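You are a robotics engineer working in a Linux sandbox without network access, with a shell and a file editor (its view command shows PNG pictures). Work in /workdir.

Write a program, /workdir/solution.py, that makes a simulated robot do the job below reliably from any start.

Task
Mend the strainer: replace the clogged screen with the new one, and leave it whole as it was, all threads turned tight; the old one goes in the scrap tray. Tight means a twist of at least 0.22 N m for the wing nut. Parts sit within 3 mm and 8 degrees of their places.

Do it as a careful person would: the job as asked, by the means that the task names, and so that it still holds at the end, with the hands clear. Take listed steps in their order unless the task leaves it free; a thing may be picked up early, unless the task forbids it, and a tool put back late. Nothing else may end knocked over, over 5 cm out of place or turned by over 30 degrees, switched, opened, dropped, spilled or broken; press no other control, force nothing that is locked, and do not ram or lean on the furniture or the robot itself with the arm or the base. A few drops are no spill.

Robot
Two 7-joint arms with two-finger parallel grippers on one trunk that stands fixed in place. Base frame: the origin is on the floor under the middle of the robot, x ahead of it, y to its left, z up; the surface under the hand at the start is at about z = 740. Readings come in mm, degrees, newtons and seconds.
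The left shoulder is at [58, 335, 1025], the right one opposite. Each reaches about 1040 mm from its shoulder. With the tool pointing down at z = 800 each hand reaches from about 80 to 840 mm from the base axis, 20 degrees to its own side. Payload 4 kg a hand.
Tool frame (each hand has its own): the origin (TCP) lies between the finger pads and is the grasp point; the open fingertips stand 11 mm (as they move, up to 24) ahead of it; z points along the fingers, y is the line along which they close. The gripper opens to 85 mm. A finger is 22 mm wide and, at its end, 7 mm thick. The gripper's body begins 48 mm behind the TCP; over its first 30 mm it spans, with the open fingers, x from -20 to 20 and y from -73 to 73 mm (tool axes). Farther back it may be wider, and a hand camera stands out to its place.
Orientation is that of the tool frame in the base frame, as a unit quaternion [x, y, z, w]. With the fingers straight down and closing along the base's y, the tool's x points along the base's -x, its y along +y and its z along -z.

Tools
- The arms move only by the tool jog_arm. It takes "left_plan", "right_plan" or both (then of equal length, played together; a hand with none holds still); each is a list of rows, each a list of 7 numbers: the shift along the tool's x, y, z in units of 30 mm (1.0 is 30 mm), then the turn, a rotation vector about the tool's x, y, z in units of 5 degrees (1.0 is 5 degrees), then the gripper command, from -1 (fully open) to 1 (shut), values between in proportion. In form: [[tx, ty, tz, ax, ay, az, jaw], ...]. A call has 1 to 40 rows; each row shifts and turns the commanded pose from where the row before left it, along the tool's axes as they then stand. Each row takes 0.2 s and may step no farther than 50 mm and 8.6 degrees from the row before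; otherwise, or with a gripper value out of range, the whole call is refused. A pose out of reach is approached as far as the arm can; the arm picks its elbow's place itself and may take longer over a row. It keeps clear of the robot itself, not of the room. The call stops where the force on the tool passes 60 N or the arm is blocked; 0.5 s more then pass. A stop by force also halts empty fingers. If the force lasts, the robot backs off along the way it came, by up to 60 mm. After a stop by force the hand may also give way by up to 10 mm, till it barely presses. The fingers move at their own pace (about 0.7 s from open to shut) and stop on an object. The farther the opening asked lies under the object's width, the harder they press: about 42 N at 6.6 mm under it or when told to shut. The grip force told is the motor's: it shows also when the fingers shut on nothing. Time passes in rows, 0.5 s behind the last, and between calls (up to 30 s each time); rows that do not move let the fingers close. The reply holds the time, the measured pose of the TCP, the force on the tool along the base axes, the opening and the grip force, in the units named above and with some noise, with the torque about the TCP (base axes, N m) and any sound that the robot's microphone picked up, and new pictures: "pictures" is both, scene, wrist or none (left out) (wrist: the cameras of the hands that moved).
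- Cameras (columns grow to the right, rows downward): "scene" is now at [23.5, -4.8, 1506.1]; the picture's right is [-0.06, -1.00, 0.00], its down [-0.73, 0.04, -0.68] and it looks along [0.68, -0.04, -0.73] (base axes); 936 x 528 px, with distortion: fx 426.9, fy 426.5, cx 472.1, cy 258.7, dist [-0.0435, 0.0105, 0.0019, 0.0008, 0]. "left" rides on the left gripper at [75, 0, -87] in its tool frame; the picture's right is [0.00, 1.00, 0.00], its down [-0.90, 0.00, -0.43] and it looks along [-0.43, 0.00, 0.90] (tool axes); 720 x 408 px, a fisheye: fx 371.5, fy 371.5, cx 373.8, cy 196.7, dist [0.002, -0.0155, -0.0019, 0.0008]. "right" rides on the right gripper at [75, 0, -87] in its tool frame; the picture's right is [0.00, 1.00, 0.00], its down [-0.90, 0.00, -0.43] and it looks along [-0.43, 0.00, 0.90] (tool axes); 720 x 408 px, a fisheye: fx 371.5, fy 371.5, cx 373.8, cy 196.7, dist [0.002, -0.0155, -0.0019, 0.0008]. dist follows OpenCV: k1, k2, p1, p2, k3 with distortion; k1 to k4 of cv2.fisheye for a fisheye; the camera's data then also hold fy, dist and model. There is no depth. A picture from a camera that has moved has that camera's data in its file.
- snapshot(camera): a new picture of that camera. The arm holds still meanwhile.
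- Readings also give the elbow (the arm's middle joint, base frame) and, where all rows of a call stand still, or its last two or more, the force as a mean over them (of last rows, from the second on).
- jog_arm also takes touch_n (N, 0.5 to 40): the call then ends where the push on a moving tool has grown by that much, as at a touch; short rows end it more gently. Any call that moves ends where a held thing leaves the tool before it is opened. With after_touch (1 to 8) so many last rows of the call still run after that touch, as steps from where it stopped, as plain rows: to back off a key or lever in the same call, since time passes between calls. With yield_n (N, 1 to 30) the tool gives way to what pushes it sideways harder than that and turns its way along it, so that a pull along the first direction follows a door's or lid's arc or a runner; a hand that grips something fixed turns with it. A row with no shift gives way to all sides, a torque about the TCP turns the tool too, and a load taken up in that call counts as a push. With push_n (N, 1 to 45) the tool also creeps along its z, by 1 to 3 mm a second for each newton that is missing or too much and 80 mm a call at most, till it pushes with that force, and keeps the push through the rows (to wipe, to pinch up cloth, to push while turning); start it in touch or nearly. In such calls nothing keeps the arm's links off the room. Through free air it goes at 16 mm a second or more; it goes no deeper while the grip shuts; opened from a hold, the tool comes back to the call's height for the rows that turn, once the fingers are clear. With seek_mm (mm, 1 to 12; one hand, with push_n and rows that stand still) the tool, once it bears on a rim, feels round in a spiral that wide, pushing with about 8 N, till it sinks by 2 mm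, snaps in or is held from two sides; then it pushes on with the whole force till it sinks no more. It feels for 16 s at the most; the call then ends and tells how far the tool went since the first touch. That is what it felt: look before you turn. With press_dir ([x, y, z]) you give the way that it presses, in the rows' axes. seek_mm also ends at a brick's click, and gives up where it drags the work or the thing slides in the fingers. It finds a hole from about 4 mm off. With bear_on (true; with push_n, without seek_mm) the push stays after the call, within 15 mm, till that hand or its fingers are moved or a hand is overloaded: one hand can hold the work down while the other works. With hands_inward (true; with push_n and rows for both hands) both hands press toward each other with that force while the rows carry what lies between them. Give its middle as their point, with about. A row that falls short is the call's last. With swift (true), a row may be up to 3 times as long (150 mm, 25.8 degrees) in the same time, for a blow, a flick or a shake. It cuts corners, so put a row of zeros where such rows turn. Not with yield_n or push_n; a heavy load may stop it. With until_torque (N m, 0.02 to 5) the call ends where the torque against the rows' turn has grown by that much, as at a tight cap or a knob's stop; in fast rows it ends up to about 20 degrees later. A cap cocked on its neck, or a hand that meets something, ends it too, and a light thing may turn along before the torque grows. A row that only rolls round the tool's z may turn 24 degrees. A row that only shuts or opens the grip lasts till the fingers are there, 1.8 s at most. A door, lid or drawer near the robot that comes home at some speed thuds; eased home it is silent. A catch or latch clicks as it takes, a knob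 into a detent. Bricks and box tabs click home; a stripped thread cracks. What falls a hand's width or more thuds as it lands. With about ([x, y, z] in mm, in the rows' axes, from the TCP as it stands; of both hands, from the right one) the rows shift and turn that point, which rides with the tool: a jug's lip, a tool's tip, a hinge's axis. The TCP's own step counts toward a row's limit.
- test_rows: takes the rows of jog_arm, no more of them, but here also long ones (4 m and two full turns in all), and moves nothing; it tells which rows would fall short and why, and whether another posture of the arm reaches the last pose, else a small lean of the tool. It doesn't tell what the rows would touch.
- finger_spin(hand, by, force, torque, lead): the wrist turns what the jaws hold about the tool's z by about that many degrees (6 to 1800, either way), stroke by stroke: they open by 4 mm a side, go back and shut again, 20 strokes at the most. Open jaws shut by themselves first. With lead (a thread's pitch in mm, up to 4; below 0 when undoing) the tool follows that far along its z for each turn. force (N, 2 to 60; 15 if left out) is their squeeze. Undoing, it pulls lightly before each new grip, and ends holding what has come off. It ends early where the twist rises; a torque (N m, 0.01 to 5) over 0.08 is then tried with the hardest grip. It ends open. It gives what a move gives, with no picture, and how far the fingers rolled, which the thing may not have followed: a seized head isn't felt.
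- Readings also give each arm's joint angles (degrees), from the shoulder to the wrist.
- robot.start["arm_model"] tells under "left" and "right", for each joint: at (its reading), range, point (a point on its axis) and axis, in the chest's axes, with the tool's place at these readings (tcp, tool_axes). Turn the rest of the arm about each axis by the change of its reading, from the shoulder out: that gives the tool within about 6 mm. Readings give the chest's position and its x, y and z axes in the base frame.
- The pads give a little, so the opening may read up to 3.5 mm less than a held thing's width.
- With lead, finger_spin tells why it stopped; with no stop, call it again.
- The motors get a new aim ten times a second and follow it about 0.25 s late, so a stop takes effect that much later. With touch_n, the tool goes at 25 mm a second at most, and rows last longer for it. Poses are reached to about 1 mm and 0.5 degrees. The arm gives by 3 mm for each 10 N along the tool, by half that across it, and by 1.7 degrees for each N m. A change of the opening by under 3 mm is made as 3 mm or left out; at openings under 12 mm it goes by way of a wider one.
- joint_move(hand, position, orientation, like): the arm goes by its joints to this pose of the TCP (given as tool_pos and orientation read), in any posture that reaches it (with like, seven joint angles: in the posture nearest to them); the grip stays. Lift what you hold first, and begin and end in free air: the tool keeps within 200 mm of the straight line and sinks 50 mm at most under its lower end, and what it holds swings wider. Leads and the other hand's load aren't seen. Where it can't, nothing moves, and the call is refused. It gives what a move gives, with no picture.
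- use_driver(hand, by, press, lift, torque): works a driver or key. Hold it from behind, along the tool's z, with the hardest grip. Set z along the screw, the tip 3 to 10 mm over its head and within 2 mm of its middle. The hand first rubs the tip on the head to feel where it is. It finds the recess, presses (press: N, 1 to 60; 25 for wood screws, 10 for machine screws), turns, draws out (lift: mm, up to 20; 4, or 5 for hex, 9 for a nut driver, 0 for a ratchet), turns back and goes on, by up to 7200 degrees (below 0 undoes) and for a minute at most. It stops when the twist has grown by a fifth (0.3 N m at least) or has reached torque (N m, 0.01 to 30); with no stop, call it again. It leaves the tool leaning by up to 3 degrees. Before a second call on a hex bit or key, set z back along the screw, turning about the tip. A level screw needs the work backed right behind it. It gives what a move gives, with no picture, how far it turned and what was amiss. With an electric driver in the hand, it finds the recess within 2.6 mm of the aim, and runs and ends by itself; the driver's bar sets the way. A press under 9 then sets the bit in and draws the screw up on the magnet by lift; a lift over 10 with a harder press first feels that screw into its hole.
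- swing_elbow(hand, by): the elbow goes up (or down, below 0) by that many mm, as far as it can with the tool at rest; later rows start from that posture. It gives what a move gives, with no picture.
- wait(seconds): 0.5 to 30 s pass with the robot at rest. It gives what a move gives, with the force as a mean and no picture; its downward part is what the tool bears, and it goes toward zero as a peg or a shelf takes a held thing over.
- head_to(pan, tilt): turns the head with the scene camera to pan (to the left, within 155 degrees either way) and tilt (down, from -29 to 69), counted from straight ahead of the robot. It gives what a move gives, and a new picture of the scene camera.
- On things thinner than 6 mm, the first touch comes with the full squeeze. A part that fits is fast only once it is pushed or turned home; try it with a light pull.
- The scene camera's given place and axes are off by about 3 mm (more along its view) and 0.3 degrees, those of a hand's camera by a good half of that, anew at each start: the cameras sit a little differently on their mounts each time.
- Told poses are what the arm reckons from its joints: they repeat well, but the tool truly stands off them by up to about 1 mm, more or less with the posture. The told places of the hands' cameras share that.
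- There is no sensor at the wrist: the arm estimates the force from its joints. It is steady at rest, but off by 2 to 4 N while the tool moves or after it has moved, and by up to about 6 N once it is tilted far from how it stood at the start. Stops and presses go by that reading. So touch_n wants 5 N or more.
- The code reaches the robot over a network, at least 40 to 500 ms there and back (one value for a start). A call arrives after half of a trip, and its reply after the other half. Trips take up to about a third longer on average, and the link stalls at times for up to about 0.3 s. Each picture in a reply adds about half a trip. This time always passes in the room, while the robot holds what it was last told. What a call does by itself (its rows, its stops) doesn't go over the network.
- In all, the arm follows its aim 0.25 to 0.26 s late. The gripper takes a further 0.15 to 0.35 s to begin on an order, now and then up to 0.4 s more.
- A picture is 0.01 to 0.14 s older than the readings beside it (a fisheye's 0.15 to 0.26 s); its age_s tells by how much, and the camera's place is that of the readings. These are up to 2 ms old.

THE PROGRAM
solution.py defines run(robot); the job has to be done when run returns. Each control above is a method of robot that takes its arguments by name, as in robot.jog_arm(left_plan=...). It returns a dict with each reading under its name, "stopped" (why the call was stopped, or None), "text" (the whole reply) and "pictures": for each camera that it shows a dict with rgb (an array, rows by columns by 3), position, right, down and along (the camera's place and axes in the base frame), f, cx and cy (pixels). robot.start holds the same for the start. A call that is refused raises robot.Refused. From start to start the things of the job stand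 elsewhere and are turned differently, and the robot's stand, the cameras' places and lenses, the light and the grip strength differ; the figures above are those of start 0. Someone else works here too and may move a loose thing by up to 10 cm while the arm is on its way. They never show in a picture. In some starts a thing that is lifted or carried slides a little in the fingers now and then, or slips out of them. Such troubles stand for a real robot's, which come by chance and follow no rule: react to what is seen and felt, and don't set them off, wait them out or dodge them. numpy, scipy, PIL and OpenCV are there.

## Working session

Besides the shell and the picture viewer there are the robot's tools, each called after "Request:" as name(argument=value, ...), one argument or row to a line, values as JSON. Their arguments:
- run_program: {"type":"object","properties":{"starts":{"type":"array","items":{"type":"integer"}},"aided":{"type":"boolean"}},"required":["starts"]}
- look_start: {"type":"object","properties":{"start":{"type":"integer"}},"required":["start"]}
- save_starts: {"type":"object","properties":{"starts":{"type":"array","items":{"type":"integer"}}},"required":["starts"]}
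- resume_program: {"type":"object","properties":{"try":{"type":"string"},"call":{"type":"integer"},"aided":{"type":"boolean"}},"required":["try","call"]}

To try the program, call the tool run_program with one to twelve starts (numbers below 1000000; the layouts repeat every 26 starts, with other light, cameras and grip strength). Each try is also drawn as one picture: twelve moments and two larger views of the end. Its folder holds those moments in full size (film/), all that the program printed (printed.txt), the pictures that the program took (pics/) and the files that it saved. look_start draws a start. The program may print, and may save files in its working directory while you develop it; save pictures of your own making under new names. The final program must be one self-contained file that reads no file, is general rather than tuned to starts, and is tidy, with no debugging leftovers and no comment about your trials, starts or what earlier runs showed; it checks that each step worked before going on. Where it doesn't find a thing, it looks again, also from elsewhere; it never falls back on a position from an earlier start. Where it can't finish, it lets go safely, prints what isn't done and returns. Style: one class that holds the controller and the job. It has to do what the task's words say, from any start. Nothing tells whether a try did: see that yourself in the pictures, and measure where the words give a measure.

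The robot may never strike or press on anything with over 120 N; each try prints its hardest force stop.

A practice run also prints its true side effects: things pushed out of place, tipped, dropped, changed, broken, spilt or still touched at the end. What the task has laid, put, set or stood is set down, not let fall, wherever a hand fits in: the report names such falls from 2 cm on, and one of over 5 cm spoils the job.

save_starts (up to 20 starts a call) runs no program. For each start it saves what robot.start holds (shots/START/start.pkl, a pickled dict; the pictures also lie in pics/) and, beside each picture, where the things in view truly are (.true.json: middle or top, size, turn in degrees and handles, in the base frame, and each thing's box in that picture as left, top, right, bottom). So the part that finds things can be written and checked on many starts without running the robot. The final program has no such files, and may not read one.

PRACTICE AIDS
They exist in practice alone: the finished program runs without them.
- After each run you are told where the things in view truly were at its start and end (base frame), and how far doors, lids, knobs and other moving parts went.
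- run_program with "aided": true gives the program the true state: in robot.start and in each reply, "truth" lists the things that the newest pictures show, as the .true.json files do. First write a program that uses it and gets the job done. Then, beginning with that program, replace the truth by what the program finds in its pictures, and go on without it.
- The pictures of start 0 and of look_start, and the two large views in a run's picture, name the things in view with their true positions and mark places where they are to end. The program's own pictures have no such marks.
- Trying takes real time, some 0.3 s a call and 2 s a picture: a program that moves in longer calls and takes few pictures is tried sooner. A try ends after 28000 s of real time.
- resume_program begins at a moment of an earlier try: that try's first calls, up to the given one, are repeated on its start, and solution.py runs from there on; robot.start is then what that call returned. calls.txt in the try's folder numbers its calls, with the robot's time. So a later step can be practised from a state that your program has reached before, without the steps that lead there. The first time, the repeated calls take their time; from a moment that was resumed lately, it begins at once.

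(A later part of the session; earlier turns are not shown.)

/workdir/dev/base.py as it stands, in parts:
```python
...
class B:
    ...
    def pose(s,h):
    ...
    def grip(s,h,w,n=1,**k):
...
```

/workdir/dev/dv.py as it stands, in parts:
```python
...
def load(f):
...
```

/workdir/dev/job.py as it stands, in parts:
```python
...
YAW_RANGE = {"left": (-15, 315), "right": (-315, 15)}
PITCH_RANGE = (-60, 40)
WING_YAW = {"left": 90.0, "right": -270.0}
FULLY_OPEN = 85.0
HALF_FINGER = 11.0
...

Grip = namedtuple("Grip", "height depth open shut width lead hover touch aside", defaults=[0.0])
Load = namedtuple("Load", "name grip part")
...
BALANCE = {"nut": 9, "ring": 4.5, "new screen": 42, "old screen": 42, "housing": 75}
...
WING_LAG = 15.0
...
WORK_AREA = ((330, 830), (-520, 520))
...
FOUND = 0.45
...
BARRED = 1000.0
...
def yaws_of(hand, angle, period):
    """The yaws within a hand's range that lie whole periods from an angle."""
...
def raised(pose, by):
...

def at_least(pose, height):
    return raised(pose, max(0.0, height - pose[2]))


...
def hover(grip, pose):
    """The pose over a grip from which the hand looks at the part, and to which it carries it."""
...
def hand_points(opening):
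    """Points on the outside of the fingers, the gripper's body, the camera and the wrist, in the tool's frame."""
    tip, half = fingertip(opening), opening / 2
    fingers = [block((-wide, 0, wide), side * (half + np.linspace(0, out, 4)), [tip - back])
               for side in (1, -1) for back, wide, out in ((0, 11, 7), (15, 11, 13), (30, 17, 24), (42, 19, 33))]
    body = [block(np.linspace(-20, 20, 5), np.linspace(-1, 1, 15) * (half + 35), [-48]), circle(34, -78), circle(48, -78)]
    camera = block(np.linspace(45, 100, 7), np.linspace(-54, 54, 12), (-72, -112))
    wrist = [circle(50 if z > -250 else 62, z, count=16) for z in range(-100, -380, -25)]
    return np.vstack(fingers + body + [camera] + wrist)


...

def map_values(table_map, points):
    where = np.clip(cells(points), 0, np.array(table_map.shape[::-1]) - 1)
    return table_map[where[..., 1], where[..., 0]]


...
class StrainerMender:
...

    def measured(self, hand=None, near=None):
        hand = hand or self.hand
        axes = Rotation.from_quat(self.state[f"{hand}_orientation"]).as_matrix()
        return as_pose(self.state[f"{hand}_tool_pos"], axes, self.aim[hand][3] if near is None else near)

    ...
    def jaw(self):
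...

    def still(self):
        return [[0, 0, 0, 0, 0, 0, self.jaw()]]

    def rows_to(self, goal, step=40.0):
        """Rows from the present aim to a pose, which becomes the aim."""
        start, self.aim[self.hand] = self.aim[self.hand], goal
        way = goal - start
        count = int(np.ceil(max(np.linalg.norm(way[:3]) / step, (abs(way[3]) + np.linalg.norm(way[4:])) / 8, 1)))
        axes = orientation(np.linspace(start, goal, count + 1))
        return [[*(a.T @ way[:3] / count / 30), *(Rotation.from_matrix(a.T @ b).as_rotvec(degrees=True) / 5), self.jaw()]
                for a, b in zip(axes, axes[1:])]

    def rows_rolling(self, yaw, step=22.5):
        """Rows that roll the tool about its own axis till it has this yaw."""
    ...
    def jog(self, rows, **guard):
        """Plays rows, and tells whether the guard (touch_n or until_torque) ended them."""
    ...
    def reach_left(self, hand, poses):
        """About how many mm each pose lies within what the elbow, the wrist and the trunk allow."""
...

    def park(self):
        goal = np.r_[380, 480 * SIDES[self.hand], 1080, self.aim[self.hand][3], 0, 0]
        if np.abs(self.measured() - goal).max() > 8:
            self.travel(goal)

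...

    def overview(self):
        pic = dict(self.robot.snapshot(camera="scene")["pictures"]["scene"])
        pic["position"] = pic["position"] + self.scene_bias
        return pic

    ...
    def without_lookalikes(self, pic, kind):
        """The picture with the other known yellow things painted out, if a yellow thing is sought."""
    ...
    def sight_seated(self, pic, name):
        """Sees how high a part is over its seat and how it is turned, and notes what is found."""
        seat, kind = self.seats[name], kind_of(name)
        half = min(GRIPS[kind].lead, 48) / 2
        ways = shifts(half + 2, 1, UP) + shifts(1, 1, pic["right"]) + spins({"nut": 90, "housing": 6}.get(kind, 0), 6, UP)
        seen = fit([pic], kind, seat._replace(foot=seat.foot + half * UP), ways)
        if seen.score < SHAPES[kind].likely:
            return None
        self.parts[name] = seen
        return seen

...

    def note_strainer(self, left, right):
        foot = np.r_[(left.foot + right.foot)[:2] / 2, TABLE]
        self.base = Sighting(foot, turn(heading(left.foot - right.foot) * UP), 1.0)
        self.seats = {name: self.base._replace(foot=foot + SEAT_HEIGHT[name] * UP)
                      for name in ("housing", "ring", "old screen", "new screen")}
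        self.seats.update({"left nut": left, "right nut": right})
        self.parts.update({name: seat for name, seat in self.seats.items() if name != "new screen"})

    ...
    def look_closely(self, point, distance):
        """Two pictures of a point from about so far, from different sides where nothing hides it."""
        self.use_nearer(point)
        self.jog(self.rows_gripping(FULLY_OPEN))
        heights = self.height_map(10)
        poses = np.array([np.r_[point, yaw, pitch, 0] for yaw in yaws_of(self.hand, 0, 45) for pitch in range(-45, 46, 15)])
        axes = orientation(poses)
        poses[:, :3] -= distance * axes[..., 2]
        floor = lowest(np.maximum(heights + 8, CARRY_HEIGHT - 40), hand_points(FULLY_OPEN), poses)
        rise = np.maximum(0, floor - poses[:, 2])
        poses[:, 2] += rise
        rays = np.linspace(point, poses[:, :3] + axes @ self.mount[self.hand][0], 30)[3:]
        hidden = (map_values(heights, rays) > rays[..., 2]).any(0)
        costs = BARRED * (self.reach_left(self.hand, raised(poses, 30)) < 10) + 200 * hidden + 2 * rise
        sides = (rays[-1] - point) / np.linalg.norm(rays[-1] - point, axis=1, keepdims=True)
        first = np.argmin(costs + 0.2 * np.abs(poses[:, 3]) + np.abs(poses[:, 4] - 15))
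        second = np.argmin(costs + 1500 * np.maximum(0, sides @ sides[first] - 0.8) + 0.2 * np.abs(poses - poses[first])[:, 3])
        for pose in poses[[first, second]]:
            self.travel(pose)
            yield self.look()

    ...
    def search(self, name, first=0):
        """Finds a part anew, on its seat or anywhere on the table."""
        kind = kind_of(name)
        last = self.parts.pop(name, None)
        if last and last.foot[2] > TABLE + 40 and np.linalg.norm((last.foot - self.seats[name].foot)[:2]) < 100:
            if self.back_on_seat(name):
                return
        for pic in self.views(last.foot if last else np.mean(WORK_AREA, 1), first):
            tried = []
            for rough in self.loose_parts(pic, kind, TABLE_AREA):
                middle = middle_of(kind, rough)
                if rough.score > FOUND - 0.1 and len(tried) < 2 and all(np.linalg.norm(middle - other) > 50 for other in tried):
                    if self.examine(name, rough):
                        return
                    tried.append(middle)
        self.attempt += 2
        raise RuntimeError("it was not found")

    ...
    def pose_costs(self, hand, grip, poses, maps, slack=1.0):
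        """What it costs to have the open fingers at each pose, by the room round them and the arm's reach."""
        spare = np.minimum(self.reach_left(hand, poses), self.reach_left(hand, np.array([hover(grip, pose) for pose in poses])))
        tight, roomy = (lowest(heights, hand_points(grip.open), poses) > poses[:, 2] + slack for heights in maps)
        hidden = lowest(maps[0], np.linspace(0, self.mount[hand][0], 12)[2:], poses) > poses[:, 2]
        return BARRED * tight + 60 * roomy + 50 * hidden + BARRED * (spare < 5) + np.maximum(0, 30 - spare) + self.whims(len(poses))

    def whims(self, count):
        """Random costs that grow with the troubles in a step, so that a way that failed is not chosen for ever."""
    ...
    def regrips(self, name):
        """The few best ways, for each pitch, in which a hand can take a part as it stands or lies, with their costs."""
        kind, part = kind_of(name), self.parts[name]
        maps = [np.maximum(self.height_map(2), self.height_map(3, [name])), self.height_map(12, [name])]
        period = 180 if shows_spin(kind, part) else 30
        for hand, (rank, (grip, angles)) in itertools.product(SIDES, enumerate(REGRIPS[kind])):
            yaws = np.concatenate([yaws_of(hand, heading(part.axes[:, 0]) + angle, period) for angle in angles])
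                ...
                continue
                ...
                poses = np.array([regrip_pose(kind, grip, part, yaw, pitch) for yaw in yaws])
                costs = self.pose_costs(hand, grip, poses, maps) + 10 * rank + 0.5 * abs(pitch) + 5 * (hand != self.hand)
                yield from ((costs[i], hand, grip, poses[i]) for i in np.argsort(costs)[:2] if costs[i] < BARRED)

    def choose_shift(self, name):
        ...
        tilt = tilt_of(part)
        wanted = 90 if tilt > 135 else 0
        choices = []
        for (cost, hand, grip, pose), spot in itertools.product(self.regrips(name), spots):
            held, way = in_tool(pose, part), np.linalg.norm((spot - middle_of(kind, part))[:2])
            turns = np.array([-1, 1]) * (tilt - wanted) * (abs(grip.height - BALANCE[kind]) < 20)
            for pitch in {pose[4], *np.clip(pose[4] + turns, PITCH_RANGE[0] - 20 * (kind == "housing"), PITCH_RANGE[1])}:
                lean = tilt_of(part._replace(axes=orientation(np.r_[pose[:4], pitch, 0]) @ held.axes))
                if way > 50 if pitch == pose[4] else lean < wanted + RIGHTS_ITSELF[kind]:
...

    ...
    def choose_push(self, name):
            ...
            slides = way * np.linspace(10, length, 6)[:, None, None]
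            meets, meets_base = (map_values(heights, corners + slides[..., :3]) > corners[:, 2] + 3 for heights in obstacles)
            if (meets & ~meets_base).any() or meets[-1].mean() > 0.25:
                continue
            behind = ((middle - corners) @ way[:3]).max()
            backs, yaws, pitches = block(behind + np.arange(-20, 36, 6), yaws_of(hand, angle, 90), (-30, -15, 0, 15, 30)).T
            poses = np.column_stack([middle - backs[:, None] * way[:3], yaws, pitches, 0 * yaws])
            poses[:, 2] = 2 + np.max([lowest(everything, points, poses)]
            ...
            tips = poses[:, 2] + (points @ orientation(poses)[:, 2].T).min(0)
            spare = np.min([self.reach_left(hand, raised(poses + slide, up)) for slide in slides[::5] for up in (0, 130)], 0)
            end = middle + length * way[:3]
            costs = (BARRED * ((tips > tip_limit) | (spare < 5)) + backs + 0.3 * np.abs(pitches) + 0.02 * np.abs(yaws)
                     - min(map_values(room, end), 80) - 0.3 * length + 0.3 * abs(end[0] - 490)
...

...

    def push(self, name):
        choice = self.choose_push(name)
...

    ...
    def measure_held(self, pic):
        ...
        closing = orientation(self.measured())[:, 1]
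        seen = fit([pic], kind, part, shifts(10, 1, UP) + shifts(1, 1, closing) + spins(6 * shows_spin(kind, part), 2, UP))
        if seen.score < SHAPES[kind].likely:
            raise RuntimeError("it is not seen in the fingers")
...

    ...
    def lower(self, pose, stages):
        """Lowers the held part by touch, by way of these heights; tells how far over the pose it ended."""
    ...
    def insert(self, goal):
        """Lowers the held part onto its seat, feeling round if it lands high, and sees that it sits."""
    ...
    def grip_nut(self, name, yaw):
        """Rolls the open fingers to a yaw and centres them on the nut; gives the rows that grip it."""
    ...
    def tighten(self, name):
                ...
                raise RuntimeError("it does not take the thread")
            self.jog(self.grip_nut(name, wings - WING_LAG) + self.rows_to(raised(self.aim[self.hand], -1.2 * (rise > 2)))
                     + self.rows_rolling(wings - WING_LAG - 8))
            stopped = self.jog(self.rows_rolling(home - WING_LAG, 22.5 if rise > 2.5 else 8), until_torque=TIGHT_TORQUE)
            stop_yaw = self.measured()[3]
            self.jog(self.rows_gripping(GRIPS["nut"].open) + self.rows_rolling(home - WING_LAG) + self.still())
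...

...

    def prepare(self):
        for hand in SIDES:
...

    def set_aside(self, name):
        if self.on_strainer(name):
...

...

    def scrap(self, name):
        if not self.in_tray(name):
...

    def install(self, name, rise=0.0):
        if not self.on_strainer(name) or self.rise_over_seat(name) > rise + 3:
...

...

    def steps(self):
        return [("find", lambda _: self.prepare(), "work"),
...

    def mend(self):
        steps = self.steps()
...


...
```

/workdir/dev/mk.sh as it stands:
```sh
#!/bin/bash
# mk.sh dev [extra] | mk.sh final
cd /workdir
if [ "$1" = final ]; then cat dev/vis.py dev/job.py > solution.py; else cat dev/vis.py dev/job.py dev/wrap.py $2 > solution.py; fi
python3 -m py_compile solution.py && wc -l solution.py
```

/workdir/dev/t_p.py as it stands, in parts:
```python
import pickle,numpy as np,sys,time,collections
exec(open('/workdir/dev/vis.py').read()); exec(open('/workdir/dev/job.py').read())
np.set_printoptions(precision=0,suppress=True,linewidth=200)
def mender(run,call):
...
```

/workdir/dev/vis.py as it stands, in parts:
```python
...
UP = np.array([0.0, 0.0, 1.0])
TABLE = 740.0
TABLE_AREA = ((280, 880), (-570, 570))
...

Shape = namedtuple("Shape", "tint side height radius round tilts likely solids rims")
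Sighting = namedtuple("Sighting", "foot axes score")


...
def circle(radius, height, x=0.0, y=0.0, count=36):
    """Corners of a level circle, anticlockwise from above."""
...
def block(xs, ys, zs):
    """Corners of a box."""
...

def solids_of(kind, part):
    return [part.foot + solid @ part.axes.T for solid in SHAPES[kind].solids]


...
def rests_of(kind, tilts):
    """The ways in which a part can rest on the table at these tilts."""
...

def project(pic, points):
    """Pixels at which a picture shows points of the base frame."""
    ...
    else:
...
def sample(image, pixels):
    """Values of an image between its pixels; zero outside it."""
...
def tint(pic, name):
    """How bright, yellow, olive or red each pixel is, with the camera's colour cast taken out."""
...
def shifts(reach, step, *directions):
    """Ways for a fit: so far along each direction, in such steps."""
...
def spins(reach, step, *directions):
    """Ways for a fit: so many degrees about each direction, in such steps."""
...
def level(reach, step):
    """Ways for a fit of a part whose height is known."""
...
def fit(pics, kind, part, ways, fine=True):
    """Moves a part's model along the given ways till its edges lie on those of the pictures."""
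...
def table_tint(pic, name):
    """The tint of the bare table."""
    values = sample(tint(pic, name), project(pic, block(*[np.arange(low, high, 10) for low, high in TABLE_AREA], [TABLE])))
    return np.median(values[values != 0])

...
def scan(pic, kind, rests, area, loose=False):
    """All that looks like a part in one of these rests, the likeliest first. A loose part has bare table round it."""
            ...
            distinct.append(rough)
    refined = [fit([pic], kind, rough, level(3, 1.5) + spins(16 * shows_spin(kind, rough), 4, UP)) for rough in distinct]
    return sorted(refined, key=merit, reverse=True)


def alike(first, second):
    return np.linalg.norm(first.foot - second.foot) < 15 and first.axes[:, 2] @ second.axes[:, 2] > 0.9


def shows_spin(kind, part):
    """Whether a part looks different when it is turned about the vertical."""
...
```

```bash
cd /workdir; cp dev/job.py dev/job_v3.py; cp dev/vis.py dev/vis_v3.py; python3 - <<'E'
def rep(a,b):
    global s
    assert s.count(a)==1,(a,s.count(a))
    s=s.replace(a,b)
s=open('dev/vis.py').read()
s='''"""Mends the strainer.

The wing nuts, the housing and the ring come off and are set aside, the clogged screen goes into the scrap tray, and
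the strainer is built up again round the new screen, with both nuts turned tight. Parts are found by fitting the
outlines of simple models to the pictures. Each step is checked by sight or touch; after any trouble the hand lets go,
the part is found again, stood up if it has fallen, and the step starts over.

Lengths are in mm and angles in degrees, in the base frame unless a name or a docstring says otherwise.
"""
'''+s
rep('''Shape = namedtuple("Shape", "tint side height radius round tilts likely solids rims")
Sighting = namedtuple("Sighting", "foot axes score")
''','''# A part's model: the tint in which it shows, the tilts at which it can rest, the least score of a fit that counts,
# and its convex solids and rims in its own frame, whose origin is the middle of its foot.
Shape = namedtuple("Shape", "tint side height radius round tilts likely solids rims")
Sighting = namedtuple("Sighting", "foot axes score")


# The parts
''')
rep('''def project(pic, points):''','''# Finding parts in pictures

def project(pic, points):''')
rep('''# The parts


def turn''','''# The parts

def turn''')
rep('''    values = sample(tint(pic, name), project(pic, block(*[np.arange(low, high, 10) for low, high in TABLE_AREA], [TABLE])))
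''','''    table = block(*[np.arange(low, high, 10) for low, high in TABLE_AREA], [TABLE])
    values = sample(tint(pic, name), project(pic, table))
''')
rep('''    refined = [fit([pic], kind, rough, level(3, 1.5) + spins(16 * shows_spin(kind, rough), 4, UP)) for rough in distinct]
''','''    refined = [fit([pic], kind, rough, level(3, 1.5) + spins(16 * shows_spin(kind, rough), 4, UP))
               for rough in distinct]
''')
rep('''def alike(first, second):
''','''def alike(first, second):
    """Whether two sightings are of one thing in one position."""
''')
rep('''def solids_of(kind, part):
''','''def solids_of(kind, part):
    """The corners of each of a part's solids, where the part is."""
''')
open('dev/vis.py','w').write(s)

s=open('dev/job.py').read()
rep('''Grip = namedtuple(''','''# A grip: where on the part the pads meet it and how far the fingertips pass that point, the openings before and in the
# grip, the width then read, how far the part is lifted to come free and to be carried, and the force of a touch.
Grip = namedtuple(''')
rep('''    body = [block(np.linspace(-20, 20, 5), np.linspace(-1, 1, 15) * (half + 35), [-48]), circle(34, -78), circle(48, -78)]
''','''    body = [block(np.linspace(-20, 20, 5), np.linspace(-1, 1, 15) * (half + 35), [-48]),
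            circle(34, -78), circle(48, -78)]
''')
rep('''        return [[*(a.T @ way[:3] / count / 30), *(Rotation.from_matrix(a.T @ b).as_rotvec(degrees=True) / 5), self.jaw()]
                for a, b in zip(axes, axes[1:])]
''','''        turns = Rotation.from_matrix(axes[:-1].transpose(0, 2, 1) @ axes[1:]).as_rotvec(degrees=True)
        return [[*(way[:3] @ own / count / 30), *(by / 5), self.jaw()] for own, by in zip(axes, turns)]
''')
rep('''        ways = shifts(half + 2, 1, UP) + shifts(1, 1, pic["right"]) + spins({"nut": 90, "housing": 6}.get(kind, 0), 6, UP)
''','''        spin = {"nut": 90, "housing": 6}.get(kind, 0)
        ways = shifts(half + 2, 1, UP) + shifts(1, 1, pic["right"]) + spins(spin, 6, UP)
''')
rep('''        poses = np.array([np.r_[point, yaw, pitch, 0] for yaw in yaws_of(self.hand, 0, 45) for pitch in range(-45, 46, 15)])
''','''        poses = np.array([np.r_[point, angles] for angles in block(yaws_of(self.hand, 0, 45), range(-45, 46, 15), [0])])
''')
rep('''        second = np.argmin(costs + 1500 * np.maximum(0, sides @ sides[first] - 0.8) + 0.2 * np.abs(poses - poses[first])[:, 3])
''','''        same_side = np.maximum(0, sides @ sides[first] - 0.8)
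        second = np.argmin(costs + 1500 * same_side + 0.2 * np.abs(poses[:, 3] - poses[first, 3]))
''')
rep('''                if rough.score > FOUND - 0.1 and len(tried) < 2 and all(np.linalg.norm(middle - other) > 50 for other in tried):
''','''                untried = all(np.linalg.norm(middle - other) > 50 for other in tried)
                if rough.score > FOUND - 0.1 and len(tried) < 2 and untried:
''')
rep('''        spare = np.minimum(self.reach_left(hand, poses), self.reach_left(hand, np.array([hover(grip, pose) for pose in poses])))
''','''        hovers = np.array([hover(grip, pose) for pose in poses])
        spare = np.minimum(self.reach_left(hand, poses), self.reach_left(hand, hovers))
''')
rep('''        tight, roomy = (lowest''','''        blocked, cramped = (lowest''')
rep('''        return BARRED * tight + 60 * roomy + 50 * hidden + BARRED * (spare < 5) + np.maximum(0, 30 - spare) + self.whims(len(poses))
''','''        return (BARRED * (blocked | (spare < 5)) + 60 * cramped + 50 * hidden + np.maximum(0, 30 - spare)
                + self.whims(len(poses)))
''')
rep('''by the room round them and the arm's reach."""''','''by the room, the camera's view and the reach."""''')
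rep('''                costs = self.pose_costs(hand, grip, poses, maps) + 10 * rank + 0.5 * abs(pitch) + 5 * (hand != self.hand)
''','''                costs = (self.pose_costs(hand, grip, poses, maps) + 10 * rank + 0.5 * abs(pitch)
                         + 5 * (hand != self.hand))
''')
rep('''            turns = np.array([-1, 1]) * (tilt - wanted) * (abs(grip.height - BALANCE[kind]) < 20)
            for pitch in {pose[4], *np.clip(pose[4] + turns, PITCH_RANGE[0] - 20 * (kind == "housing"), PITCH_RANGE[1])}:
''','''            balanced = abs(grip.height - BALANCE[kind]) < 20
            for pitch in {pose[4], *np.clip(pose[4] + np.array([-1, 1]) * (tilt - wanted) * balanced, *pitch_range)}:
''')
rep('''        wanted = 90 if tilt > 135 else 0
''','''        wanted = 90 if tilt > 135 else 0
        pitch_range = HOUSING_PITCH_RANGE if kind == "housing" else PITCH_RANGE
''')
rep('''PITCH_RANGE = (-60, 40)
''','''PITCH_RANGE = (-60, 40)
HOUSING_PITCH_RANGE = (-80, 40)
''')
rep('''            meets, meets_base = (map_values(heights, corners + slides[..., :3]) > corners[:, 2] + 3 for heights in obstacles)
''','''            path = corners + slides[..., :3]
            meets, meets_base = (map_values(heights, path) > corners[:, 2] + 3 for heights in obstacles)
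''')
rep('''            behind = ((middle - corners) @ way[:3]).max()
            backs, yaws, pitches = block(behind + np.arange(-20, 36, 6), yaws_of(hand, angle, 90), (-30, -15, 0, 15, 30)).T
''','''            behind = ((middle - corners) @ way[:3]).max() + np.arange(-20, 36, 6)
            backs, yaws, pitches = block(behind, yaws_of(hand, angle, 90), (-30, -15, 0, 15, 30)).T
''')
rep('''            spare = np.min([self.reach_left(hand, raised(poses + slide, up)) for slide in slides[::5] for up in (0, 130)], 0)
''','''            spare = np.min([self.reach_left(hand, raised(poses + slide, up))
                            for slide in slides[::5] for up in (0, 130)], 0)
''')
rep('''        seen = fit([pic], kind, part, shifts(10, 1, UP) + shifts(1, 1, closing) + spins(6 * shows_spin(kind, part), 2, UP))
''','''        ways = shifts(10, 1, UP) + shifts(1, 1, closing) + spins(6 * shows_spin(kind, part), 2, UP)
        seen = fit([pic], kind, part, ways)
''')
rep('''            self.jog(self.grip_nut(name, wings - WING_LAG) + self.rows_to(raised(self.aim[self.hand], -1.2 * (rise > 2)))
                     + self.rows_rolling(wings - WING_LAG - 8))
''','''            self.jog(self.grip_nut(name, wings - WING_LAG)
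                     + self.rows_to(raised(self.aim[self.hand], -1.2 * (rise > 2)))
                     + self.rows_rolling(wings - WING_LAG - 8))
''')
def doc(sig,text):
    rep(sig+'\n',sig+'\n'+' '*(len(sig)-len(sig.lstrip())+4)+'"""'+text+'"""\n')
doc('    def measured(self, hand=None, near=None):',"A hand's pose by the readings.")
doc('    def still(self):',"A row that keeps the pose.")
doc('    def park(self):',"Takes the hand in use up and out to its own side.")
doc('    def overview(self):',"A picture from the head.")
doc('    def note_strainer(self, left, right):',"Works out from its two nuts where the strainer and the seats of its parts are.")
doc('    def push(self, name):',"Pushes a part along the table with the shut fingers.")
doc('    def prepare(self):',"Calibrates the hands' cameras, and finds the tray, the strainer and the new screen.")
doc('    def set_aside(self, name):',"Takes a part off the strainer and leaves it standing on the table.")
doc('    def scrap(self, name):',"Sets a part down in the tray.")
doc('    def install(self, name, rise=0.0):',"Puts a part on the strainer, so far over its seat, unless it is there.")
doc('    def steps(self):',"The job in order: the words for each step, its action and its part.")
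doc('    def mend(self):',"Does the steps as far as they go, tells what is left, and clears the hands.")
doc('def at_least(pose, height):',"The pose, raised to a height if it is lower.")
doc('def map_values(table_map, points):',"What a map of the table holds under each point.")
open('dev/job.py','w').write(s)
E
dev/mk.sh final; awk 'length>120{print FNR": "$0}' solution.py; sed -n 1,40p solution.py; python3 dev/t_p.py 4 "housing left nut" | cut -c1-200; python3 - <<'E'
exec(open('/workdir/dev/t_p.py').read().split("if __name__")[0])
m=mender('021_start104',232); a=m.aim[m.hand].copy(); np.set_printoptions(precision=3)
r=np.array(m.rows_to(a+(50,-80,20,30,-20,5)))
ns={}; exec(open('/workdir/dev/vis_v3.py').read()+open('/workdir/dev/job_v3.py').read(),ns); m.aim[m.hand]=a
print(np.abs(r-np.array(ns['StrainerMender'].rows_to(m,a+(50,-80,20,30,-20,5)))).max())
E
```

```text
1424 solution.py
"""Mends the strainer.

The wing nuts, the housing and the ring come off and are set aside, the clogged screen goes into the scrap tray, and
the strainer is built up again round the new screen, with both nuts turned tight. Parts are found by fitting the
outlines of simple models to the pictures. Each step is checked by sight or touch; after any trouble the hand lets go,
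the part is found again, stood up if it has fallen, and the step starts over.

Lengths are in mm and angles in degrees, in the base frame unless a name or a docstring says otherwise.
"""
import contextlib
import itertools
from collections import namedtuple

import cv2
import numpy as np
from scipy.spatial.transform import Rotation

UP = np.array([0.0, 0.0, 1.0])
TABLE = 740.0
TABLE_AREA = ((280, 880), (-570, 570))
CAMERA_DATA = ("position", "right", "down", "along", "f", "fy", "cx", "cy", "dist", "model")

# A part's model: the tint in which it shows, the tilts at which it can rest, the least score of a fit that counts,
# and its convex solids and rims in its own frame, whose origin is the middle of its foot.
Shape = namedtuple("Shape", "tint side height radius round tilts likely solids rims")
Sighting = namedtuple("Sighting", "foot axes score")


# The parts

def turn(degrees):
    """The rotation matrix (or matrices) of a rotation vector in degrees."""
    return Rotation.from_rotvec(np.asarray(degrees, float), degrees=True).as_matrix()


def heading(vector):
    """The direction of a vector seen from above, in degrees."""
    return np.degrees(np.arctan2(vector[1], vector[0]))


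left nut 118 {'U17:-60:40': 1, 'U17:40:-60': 2, 'sU17:-60:40': 1} 1
left nut 0 {'s': 4} 1
housing 90 {'sU58:10:-78': 2, 'PNU58:10:-78': 1, 'PU58:10:-78': 1} 9
housing 182.5 {'sU66:10:-80': 3, 'ssU66:10:-80': 1} 4
0.0
```

Request:
run_program(
  starts=[142,143,144,145,146,147,148,149,150,151,152,153],
  aided=false,
)

```text
start 142: the program ran to its end; ended at 1261 s after 554 calls; force stops 0; side effects: none; picture: runs/034_start142/film.png
truly, at the start (base frame, mm): new screen middle [481.0, 13.0, 783.0], turned 147.0 degrees; strainer housing middle [630.0, -10.0, 847.0], turned -90.0 degrees; wing nut middle [630.0, 52.0, 914.0], turned -90.0 degrees; wing nut middle [630.0, -72.0, 914.0], turned -90.0 degrees; scrap tray top [680.0, -270.0, 744.0], turned -90.0 degrees
truly, at the end (base frame, mm): strainer housing middle [630.0, -11.0, 847.0], turned -90.0 degrees; wing nut middle [630.0, 52.0, 914.0], turned 61.0 degrees; wing nut middle [630.0, -72.0, 914.0], turned -118.0 degrees; clogged screen middle [681.0, -271.0, 787.0], turned -90.0 degrees; scrap tray top [680.0, -270.0, 744.0], turned -90.0 degrees

start 143: the program ran to its end; ended at 1125 s after 558 calls; force stops 0; side effects: none; picture: runs/034_start143/film.png
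truly, at the start (base frame, mm): new screen middle [606.0, 296.0, 783.0], turned -80.0 degrees; strainer housing middle [680.0, 40.0, 847.0], turned -90.0 degrees; wing nut middle [680.0, 102.0, 914.0], turned -90.0 degrees; wing nut middle [680.0, -22.0, 914.0], turned -90.0 degrees; scrap tray top [730.0, -220.0, 744.0], turned -90.0 degrees; scrap tray middle [730.0, -220.0, 757.0], turned -90.0 degrees
truly, at the end (base frame, mm): strainer housing middle [681.0, 40.0, 847.0], turned -90.0 degrees; wing nut middle [680.0, 102.0, 914.0], turned -116.0 degrees; wing nut middle [680.0, -22.0, 914.0], turned -118.0 degrees; clogged screen middle [730.0, -221.0, 787.0], turned -90.0 degrees; scrap tray top [730.0, -220.0, 744.0], turned -90.0 degrees

start 144: the program ran to its end; ended at 1274 s after 561 calls; force stops 0; side effects: none; picture: runs/034_start144/film.png
truly, at the start (base frame, mm): new screen middle [624.0, 170.0, 783.0], turned 126.0 degrees; strainer housing middle [630.0, 40.0, 847.0], turned -90.0 degrees; wing nut middle [630.0, 102.0, 914.0], turned -90.0 degrees; wing nut middle [630.0, -22.0, 914.0], turned -90.0 degrees; scrap tray top [680.0, -220.0, 744.0], turned -90.0 degrees
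truly, at the end (base frame, mm): strainer housing middle [629.0, 40.0, 847.0], turned -90.0 degrees; wing nut middle [630.0, 102.0, 914.0], turned -112.0 degrees; wing nut middle [630.0, -22.0, 914.0], turned -118.0 degrees; clogged screen middle [679.0, -220.0, 787.0], turned -90.0 degrees; scrap tray top [680.0, -220.0, 744.0], turned -90.0 degrees

start 145: the program ran to its end; ended at 1067 s after 529 calls; force stops 0; side effects: none; picture: runs/034_start145/film.png
truly, at the start (base frame, mm): new screen middle [533.0, 192.0, 783.0], turned -153.0 degrees; strainer housing middle [630.0, 90.0, 847.0], turned -90.0 degrees; wing nut middle [630.0, 152.0, 914.0], turned -90.0 degrees; wing nut middle [630.0, 28.0, 914.0], turned -90.0 degrees; scrap tray top [680.0, -170.0, 744.0], turned -90.0 degrees
truly, at the end (base frame, mm): strainer housing middle [631.0, 90.0, 847.0], turned -90.0 degrees; wing nut middle [630.0, 152.0, 914.0], turned -116.0 degrees; wing nut middle [630.0, 28.0, 914.0], turned -115.0 degrees; clogged screen middle [679.0, -170.0, 787.0], turned -90.0 degrees; scrap tray top [680.0, -170.0, 744.0], turned -90.0 degrees

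start 146: the program ran to its end; ended at 1285 s after 542 calls; force stops 0; side effects: none; picture: runs/034_start146/film.png
truly, at the start (base frame, mm): new screen middle [462.0, 90.0, 783.0], turned -63.0 degrees; strainer housing middle [630.0, -10.0, 847.0], turned -90.0 degrees; wing nut middle [630.0, 52.0, 914.0], turned -90.0 degrees; wing nut middle [630.0, -72.0, 914.0], turned -90.0 degrees; scrap tray top [680.0, -270.0, 744.0], turned -90.0 degrees
truly, at the end (base frame, mm): strainer housing middle [630.0, -10.0, 847.0], turned -90.0 degrees; wing nut middle [630.0, 52.0, 914.0], turned -121.0 degrees; wing nut middle [630.0, -72.0, 914.0], turned -130.0 degrees; clogged screen middle [681.0, -270.0, 787.0], turned -90.0 degrees; scrap tray top [680.0, -270.0, 744.0], turned -90.0 degrees

start 147: the program ran to its end; ended at 1293 s after 555 calls; force stops 0; side effects: none; picture: runs/034_start147/film.png
truly, at the start (base frame, mm): new screen middle [505.0, 130.0, 783.0], turned -58.0 degrees; strainer housing middle [630.0, 40.0, 847.0], turned -90.0 degrees; wing nut middle [630.0, 102.0, 914.0], turned -90.0 degrees; wing nut middle [630.0, -22.0, 914.0], turned -90.0 degrees; scrap tray top [680.0, -220.0, 744.0], turned -90.0 degrees
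truly, at the end (base frame, mm): strainer housing middle [631.0, 40.0, 847.0], turned -90.0 degrees; wing nut middle [630.0, 102.0, 914.0], turned -115.0 degrees; wing nut middle [630.0, -22.0, 914.0], turned -114.0 degrees; clogged screen middle [679.0, -219.0, 787.0], turned -90.0 degrees; scrap tray top [680.0, -220.0, 744.0], turned -90.0 degrees
Trouble with the right nut: the fingers did not get round it.

start 148: the program ran to its end; ended at 1191 s after 576 calls; force stops 0; side effects: none; picture: runs/034_start148/film.png
truly, at the start (base frame, mm): new screen middle [600.0, -6.0, 783.0], turned -61.0 degrees; strainer housing middle [680.0, -60.0, 847.0], turned -90.0 degrees; wing nut middle [680.0, 2.0, 914.0], turned -90.0 degrees; wing nut middle [680.0, -122.0, 914.0], turned -90.0 degrees; scrap tray top [730.0, -320.0, 744.0], turned -90.0 degrees
truly, at the end (base frame, mm): strainer housing middle [680.0, -60.0, 847.0], turned -90.0 degrees; wing nut middle [680.0, 2.0, 914.0], turned 62.0 degrees; wing nut middle [680.0, -122.0, 914.0], turned -122.0 degrees; clogged screen middle [729.0, -321.0, 787.0], turned -90.0 degrees; scrap tray top [730.0, -320.0, 744.0], turned -90.0 degrees
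Trouble with the left nut: the fingers did not get round it.

start 149: the program ran to its end; ended at 1547 s after 657 calls; force stops 0; side effects: none; picture: runs/034_start149/film.png
truly, at the start (base frame, mm): new screen middle [610.0, 316.0, 783.0], turned 76.0 degrees; strainer housing middle [630.0, 90.0, 847.0], turned -90.0 degrees; wing nut middle [630.0, 152.0, 914.0], turned -90.0 degrees; wing nut middle [630.0, 28.0, 914.0], turned -90.0 degrees; scrap tray top [680.0, -170.0, 744.0], turned -90.0 degrees
truly, at the end (base frame, mm): strainer housing middle [630.0, 90.0, 847.0], turned 90.0 degrees; wing nut middle [630.0, 152.0, 914.0], turned -119.0 degrees; wing nut middle [630.0, 28.0, 914.0], turned -123.0 degrees; clogged screen middle [679.0, -170.0, 787.0], turned -90.0 degrees; scrap tray top [680.0, -170.0, 744.0], turned -90.0 degrees
Trouble with the new screen: stopped in row 4 (left hand): the held thing left the tool; the commanded pose is now the measured one.
Trouble with the new screen: stopped in row 5 (left hand): the held thing left the tool; the commanded pose is now the measured one.
Trouble with the housing: stopped in row 4 (left hand): the held thing left the tool; the commanded pose is now the measured one.

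start 150: the program ran to its end; ended at 826 s after 462 calls; force stops 0; side effects: none; picture: runs/034_start150/film.png
truly, at the start (base frame, mm): new screen middle [520.0, 83.0, 783.0], turned 142.0 degrees; strainer housing middle [630.0, 90.0, 847.0], turned -90.0 degrees; wing nut middle [630.0, 152.0, 914.0], turned -90.0 degrees; wing nut middle [630.0, 28.0, 914.0], turned -90.0 degrees; scrap tray top [598.0, -56.0, 744.0], turned -35.0 degrees
truly, at the end (base frame, mm): new screen middle [520.0, 83.0, 783.0], turned 142.0 degrees; strainer housing middle [630.0, 90.0, 847.0], turned -90.0 degrees; wing nut middle [630.0, 152.0, 914.0], turned -90.0 degrees; wing nut middle [630.0, 28.0, 914.0], turned -90.0 degrees; scrap tray top [598.0, -56.0, 744.0], turned -35.0 degrees
Trouble with the work: a pose was out of reach.
Trouble with the work: the strainer was not found.
Trouble with the work: the strainer was not found.
Trouble with the work: the strainer was not found.
Trouble with the work: the strainer was not found.
Trouble with the work: the strainer was not found.
Trouble with the work: the strainer was not found.
Trouble with the work: the strainer was not found.
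Trouble with the work: the strainer was not found.
Trouble with the work: the strainer was not found.
Not done: find the work, set aside the left nut, set aside the right nut, set aside the housing, set aside the ring, scrap the old screen, fit the new screen, fit the ring, fit the housing, screw on the left nut, screw on the right nut, retighten the left nut, retighten the right nut.

start 151: the program ran to its end; ended at 1275 s after 577 calls; force stops 0; side effects: none; picture: runs/034_start151/film.png
truly, at the start (base frame, mm): new screen middle [589.0, 233.0, 783.0], turned -140.0 degrees; strainer housing middle [680.0, 90.0, 847.0], turned -90.0 degrees; wing nut middle [680.0, 152.0, 914.0], turned -90.0 degrees; wing nut middle [680.0, 28.0, 914.0], turned -90.0 degrees; scrap tray top [694.0, -70.0, 744.0], turned -20.0 degrees; scrap tray middle [694.0, -70.0, 757.0], turned -20.0 degrees
truly, at the end (base frame, mm): strainer housing middle [680.0, 89.0, 847.0], turned -90.0 degrees; wing nut middle [680.0, 152.0, 914.0], turned -117.0 degrees; wing nut middle [680.0, 28.0, 914.0], turned -133.0 degrees; clogged screen middle [694.0, -70.0, 787.0], turned -63.0 degrees; scrap tray top [694.0, -70.0, 744.0], turned -20.0 degrees
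Trouble with the ring: the fingers did not get round it.

start 152: the program ran to its end; ended at 1801 s after 698 calls; force stops 0; side effects: none; picture: runs/034_start152/film.png
truly, at the start (base frame, mm): new screen middle [741.0, 102.0, 783.0], turned -164.0 degrees; strainer housing middle [630.0, -10.0, 847.0], turned -90.0 degrees; wing nut middle [630.0, 52.0, 914.0], turned -90.0 degrees; wing nut middle [630.0, -72.0, 914.0], turned -90.0 degrees; scrap tray top [680.0, -270.0, 744.0], turned -90.0 degrees
truly, at the end (base frame, mm): strainer housing middle [630.0, -9.0, 847.0], turned -90.0 degrees; wing nut middle [630.0, 52.0, 914.0], turned 63.0 degrees; wing nut middle [630.0, -72.0, 914.0], turned -122.0 degrees; clogged screen middle [680.0, -271.0, 787.0], turned -90.0 degrees; scrap tray top [680.0, -270.0, 744.0], turned -90.0 degrees
Trouble with the housing: stopped in row 11 (right hand): the held thing left the tool; the commanded pose is now the measured one.
Trouble with the housing: stopped in row 5 (right hand): the held thing left the tool; the commanded pose is now the measured one.
Trouble with the housing: something is in its way.
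Trouble with the housing: stopped in row 9 (left hand): the held thing left the tool; the commanded pose is now the measured one.
Trouble with the housing: it is not seen in the fingers.

start 153: the program ran to its end; ended at 1173 s after 555 calls; force stops 0; side effects: none; picture: runs/034_start153/film.png
truly, at the start (base frame, mm): new screen middle [763.0, 140.0, 783.0], turned -61.0 degrees; strainer housing middle [680.0, 240.0, 847.0], turned -90.0 degrees; wing nut middle [680.0, 302.0, 914.0], turned -90.0 degrees; wing nut middle [680.0, 178.0, 914.0], turned -90.0 degrees; scrap tray top [730.0, -20.0, 744.0], turned -90.0 degrees
truly, at the end (base frame, mm): strainer housing middle [681.0, 240.0, 847.0], turned -90.0 degrees; wing nut middle [680.0, 302.0, 914.0], turned -120.0 degrees; wing nut middle [680.0, 178.0, 914.0], turned -118.0 degrees; clogged screen middle [731.0, -22.0, 787.0], turned -88.0 degrees; scrap tray top [730.0, -20.0, 744.0], turned -90.0 degrees; fill tube middle [585.0, -790.0, 828.0], turned -90.0 degrees
```

View /workdir/runs/034_start150/film.png

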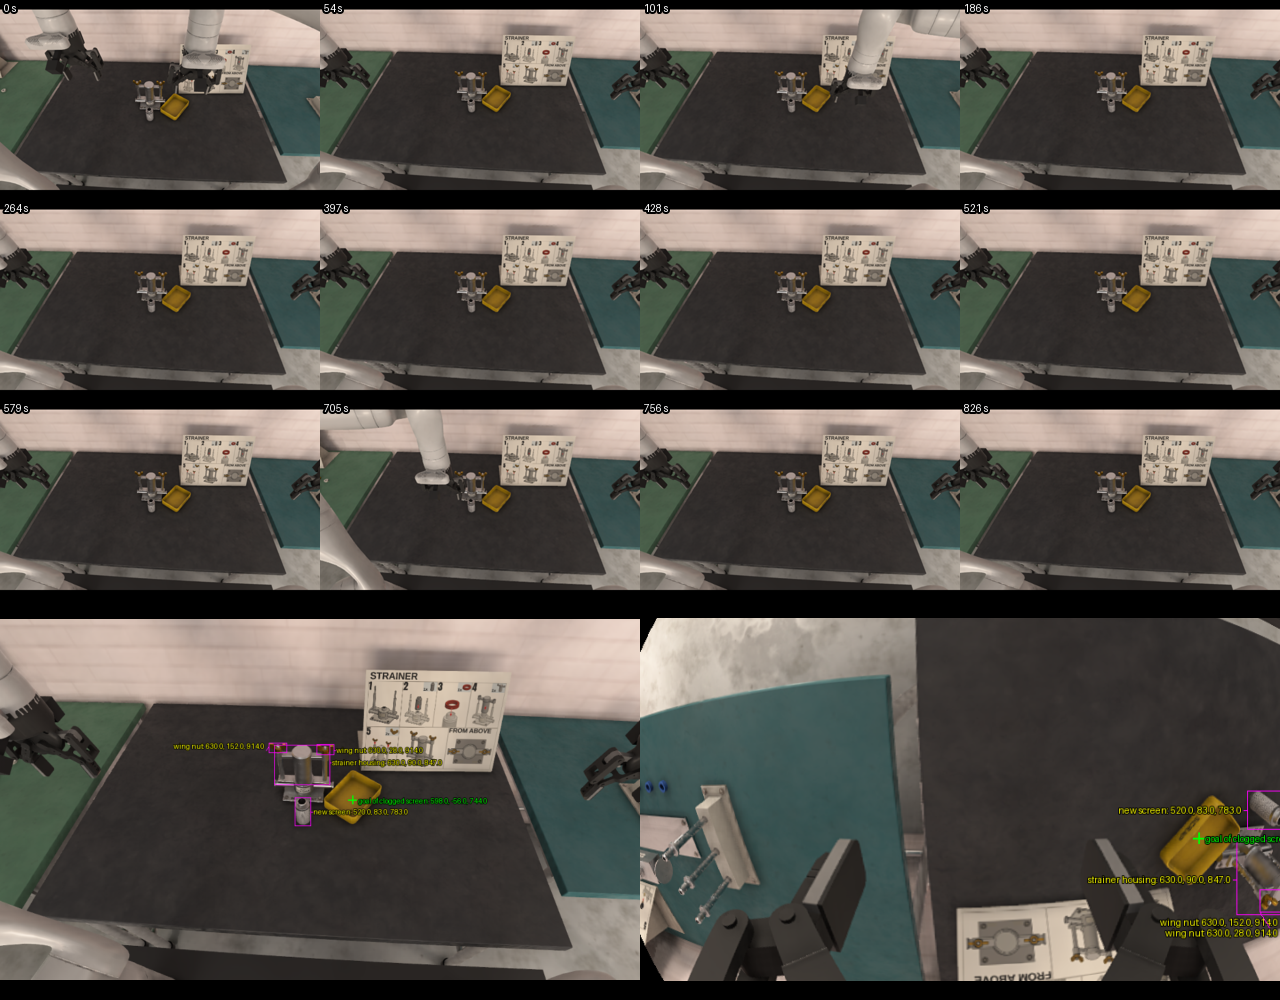

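```bash
cd /workdir; ls runs/034_start150/pics | grep png | head -30 | tr '\n' ' '; head -40 runs/034_start150/calls.txt | tr '\n' ';'
```

```text
000_left.png 000_right.png 000_scene.png 007_left.png 015_right.png 016_scene.png 018_scene.png 019_scene.png 032_left.png 039_right.png 040_scene.png 042_scene.png 043_scene.png 046_right.png 053_left.png 059_right.png 065_left.png 072_right.png 078_left.png 084_right.png 093_left.png 100_right.png 101_scene.png 103_scene.png 104_scene.png 106_right.png 112_left.png 118_right.png 124_left.png 130_right.png 1 5.9 s jog_arm;2 6.7 s jog_arm;3 7.5 s jog_arm;4 8.2 s joint_move;5 10.1 s jog_arm;6 10.1 s snapshot;7 11.5 s jog_arm;8 12.8 s joint_move;9 15.1 s jog_arm;10 15.8 s jog_arm;11 17.6 s jog_arm;12 17.7 s snapshot;13 19.0 s head_to;14 20.9 s jog_arm;15 20.9 s snapshot;16 24.5 s snapshot;17 28.4 s jog_arm;18 29.2 s jog_arm;19 31.3 s joint_move;20 34.1 s jog_arm;21 34.9 s jog_arm;22 36.0 s jog_arm;23 36.8 s jog_arm;24 41.1 s joint_move;25 42.9 s jog_arm;26 42.9 s snapshot;27 44.3 s jog_arm;28 45.7 s joint_move;29 47.9 s jog_arm;30 48.6 s jog_arm;31 50.5 s jog_arm;32 50.5 s snapshot;33 51.8 s head_to;34 53.7 s jog_arm;35 53.8 s snapshot;36 56.6 s snapshot;37 62.3 s jog_arm;38 62.4 s snapshot;39 67.6 s jog_arm;40 68.4 s jog_arm;
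```

```bash
cd /workdir; cat > dev/t_f.py <<'E'
import sys; sys.path.insert(0,'/workdir/dev')
from dv import load
exec(open('/workdir/dev/t_p.py').read().split("if __name__")[0])
m=mender('021_start104',232); m.parts={}
d='/workdir/runs/034_start150/pics/'
t=scan(load(d+'018_scene.png'),'tray',rests_of('tray',[0]),WORK_AREA); print([(s.foot,round(s.score,2)) for s in t[:2]]); m.parts['tray']=t[0]
rests=[r._replace(foot=r.foot+162*UP) for r in rests_of('nut',[0])]
for f in ('019_scene','043_scene','046_right','053_left','059_right','065_left','072_right','078_left'):
    pic=load(d+f+'.png')
    for k in ('position','right','down','along'): pic[k]=np.array(pic[k])
    q=m.without_lookalikes(pic,'nut')
    if f=='019_scene': cv2.imwrite('/workdir/v/a.png',cv2.resize(q['rgb'][130:330,330:650,::-1],None,fx=3,fy=3))
    print(f,[(s.foot[:2].round().tolist(),round(s.score,2)) for s in scan(q,'nut',rests,WORK_AREA)[:6]])
E
python3 dev/t_f.py; cat runs/034_start150/pics/019_scene.json | head -c 600
```

```text
[(array([603., -55., 740.]), 0.84), (array([575., -60., 740.]), 0.43)]
019_scene [([637.0, 30.0], 0.66), ([638.0, 156.0], 0.66), ([631.0, 25.0], 0.49), ([578.0, 27.0], 0.44), ([569.0, 72.0], 0.44), ([554.0, 23.0], 0.41)]
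043_scene [([637.0, 30.0], 0.67), ([638.0, 156.0], 0.66), ([578.0, 27.0], 0.45), ([569.0, 71.0], 0.44), ([576.0, 72.0], 0.42), ([551.0, 24.0], 0.42)]
046_right [([630.0, 28.0], 0.72), ([604.0, 25.0], 0.38), ([556.0, 24.0], 0.35), ([641.0, 16.0], 0.34), ([556.0, 13.0], 0.34), ([643.0, 42.0], 0.34)]
053_left [([630.0, 152.0], 0.72), ([844.0, -359.0], 0.44), ([616.0, 21.0], 0.35), ([640.0, 164.0], 0.31), ([641.0, 138.0], 0.31), ([633.0, 6.0], 0.31)]
059_right [([629.0, 152.0], 0.74), ([629.0, 28.0], 0.72), ([572.0, -27.0], 0.39), ([586.0, 21.0], 0.39), ([620.0, 20.0], 0.34), ([618.0, 149.0], 0.32)]
065_left [([631.0, 28.0], 0.72), ([629.0, 152.0], 0.58), ([554.0, 94.0], 0.41), ([619.0, 40.0], 0.34), ([644.0, 37.0], 0.33), ([535.0, 56.0], 0.32)]
072_right [([617.0, -296.0], 0.22), ([617.0, 10.0], 0.22), ([632.0, 27.0], 0.21), ([620.0, -141.0], 0.2), ([581.0, -273.0], 0.19), ([595.0, -146.0], 0.16)]
078_left [([631.0, 29.0], 0.77), ([631.0, 153.0], 0.72), ([840.0, -351.0], 0.44), ([617.0, 21.0], 0.37), ([618.0, 37.0], 0.33), ([640.0, 13.0], 0.33)]
{"position": [19.0, 3.8, 1499.3], "right": [0.0507, -0.9987, 0.0], "down": [-0.787, -0.0399, -0.6156], "along": [0.6148, 0.0312, -0.788], "f": 465.3, "cx": 472.1, "cy": 258.7, "fy": 464.8, "dist": [-0.0435, 0.0105, 0.0019, 0.0008, 0], "model": "radial", "age_s": 0.045}
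```

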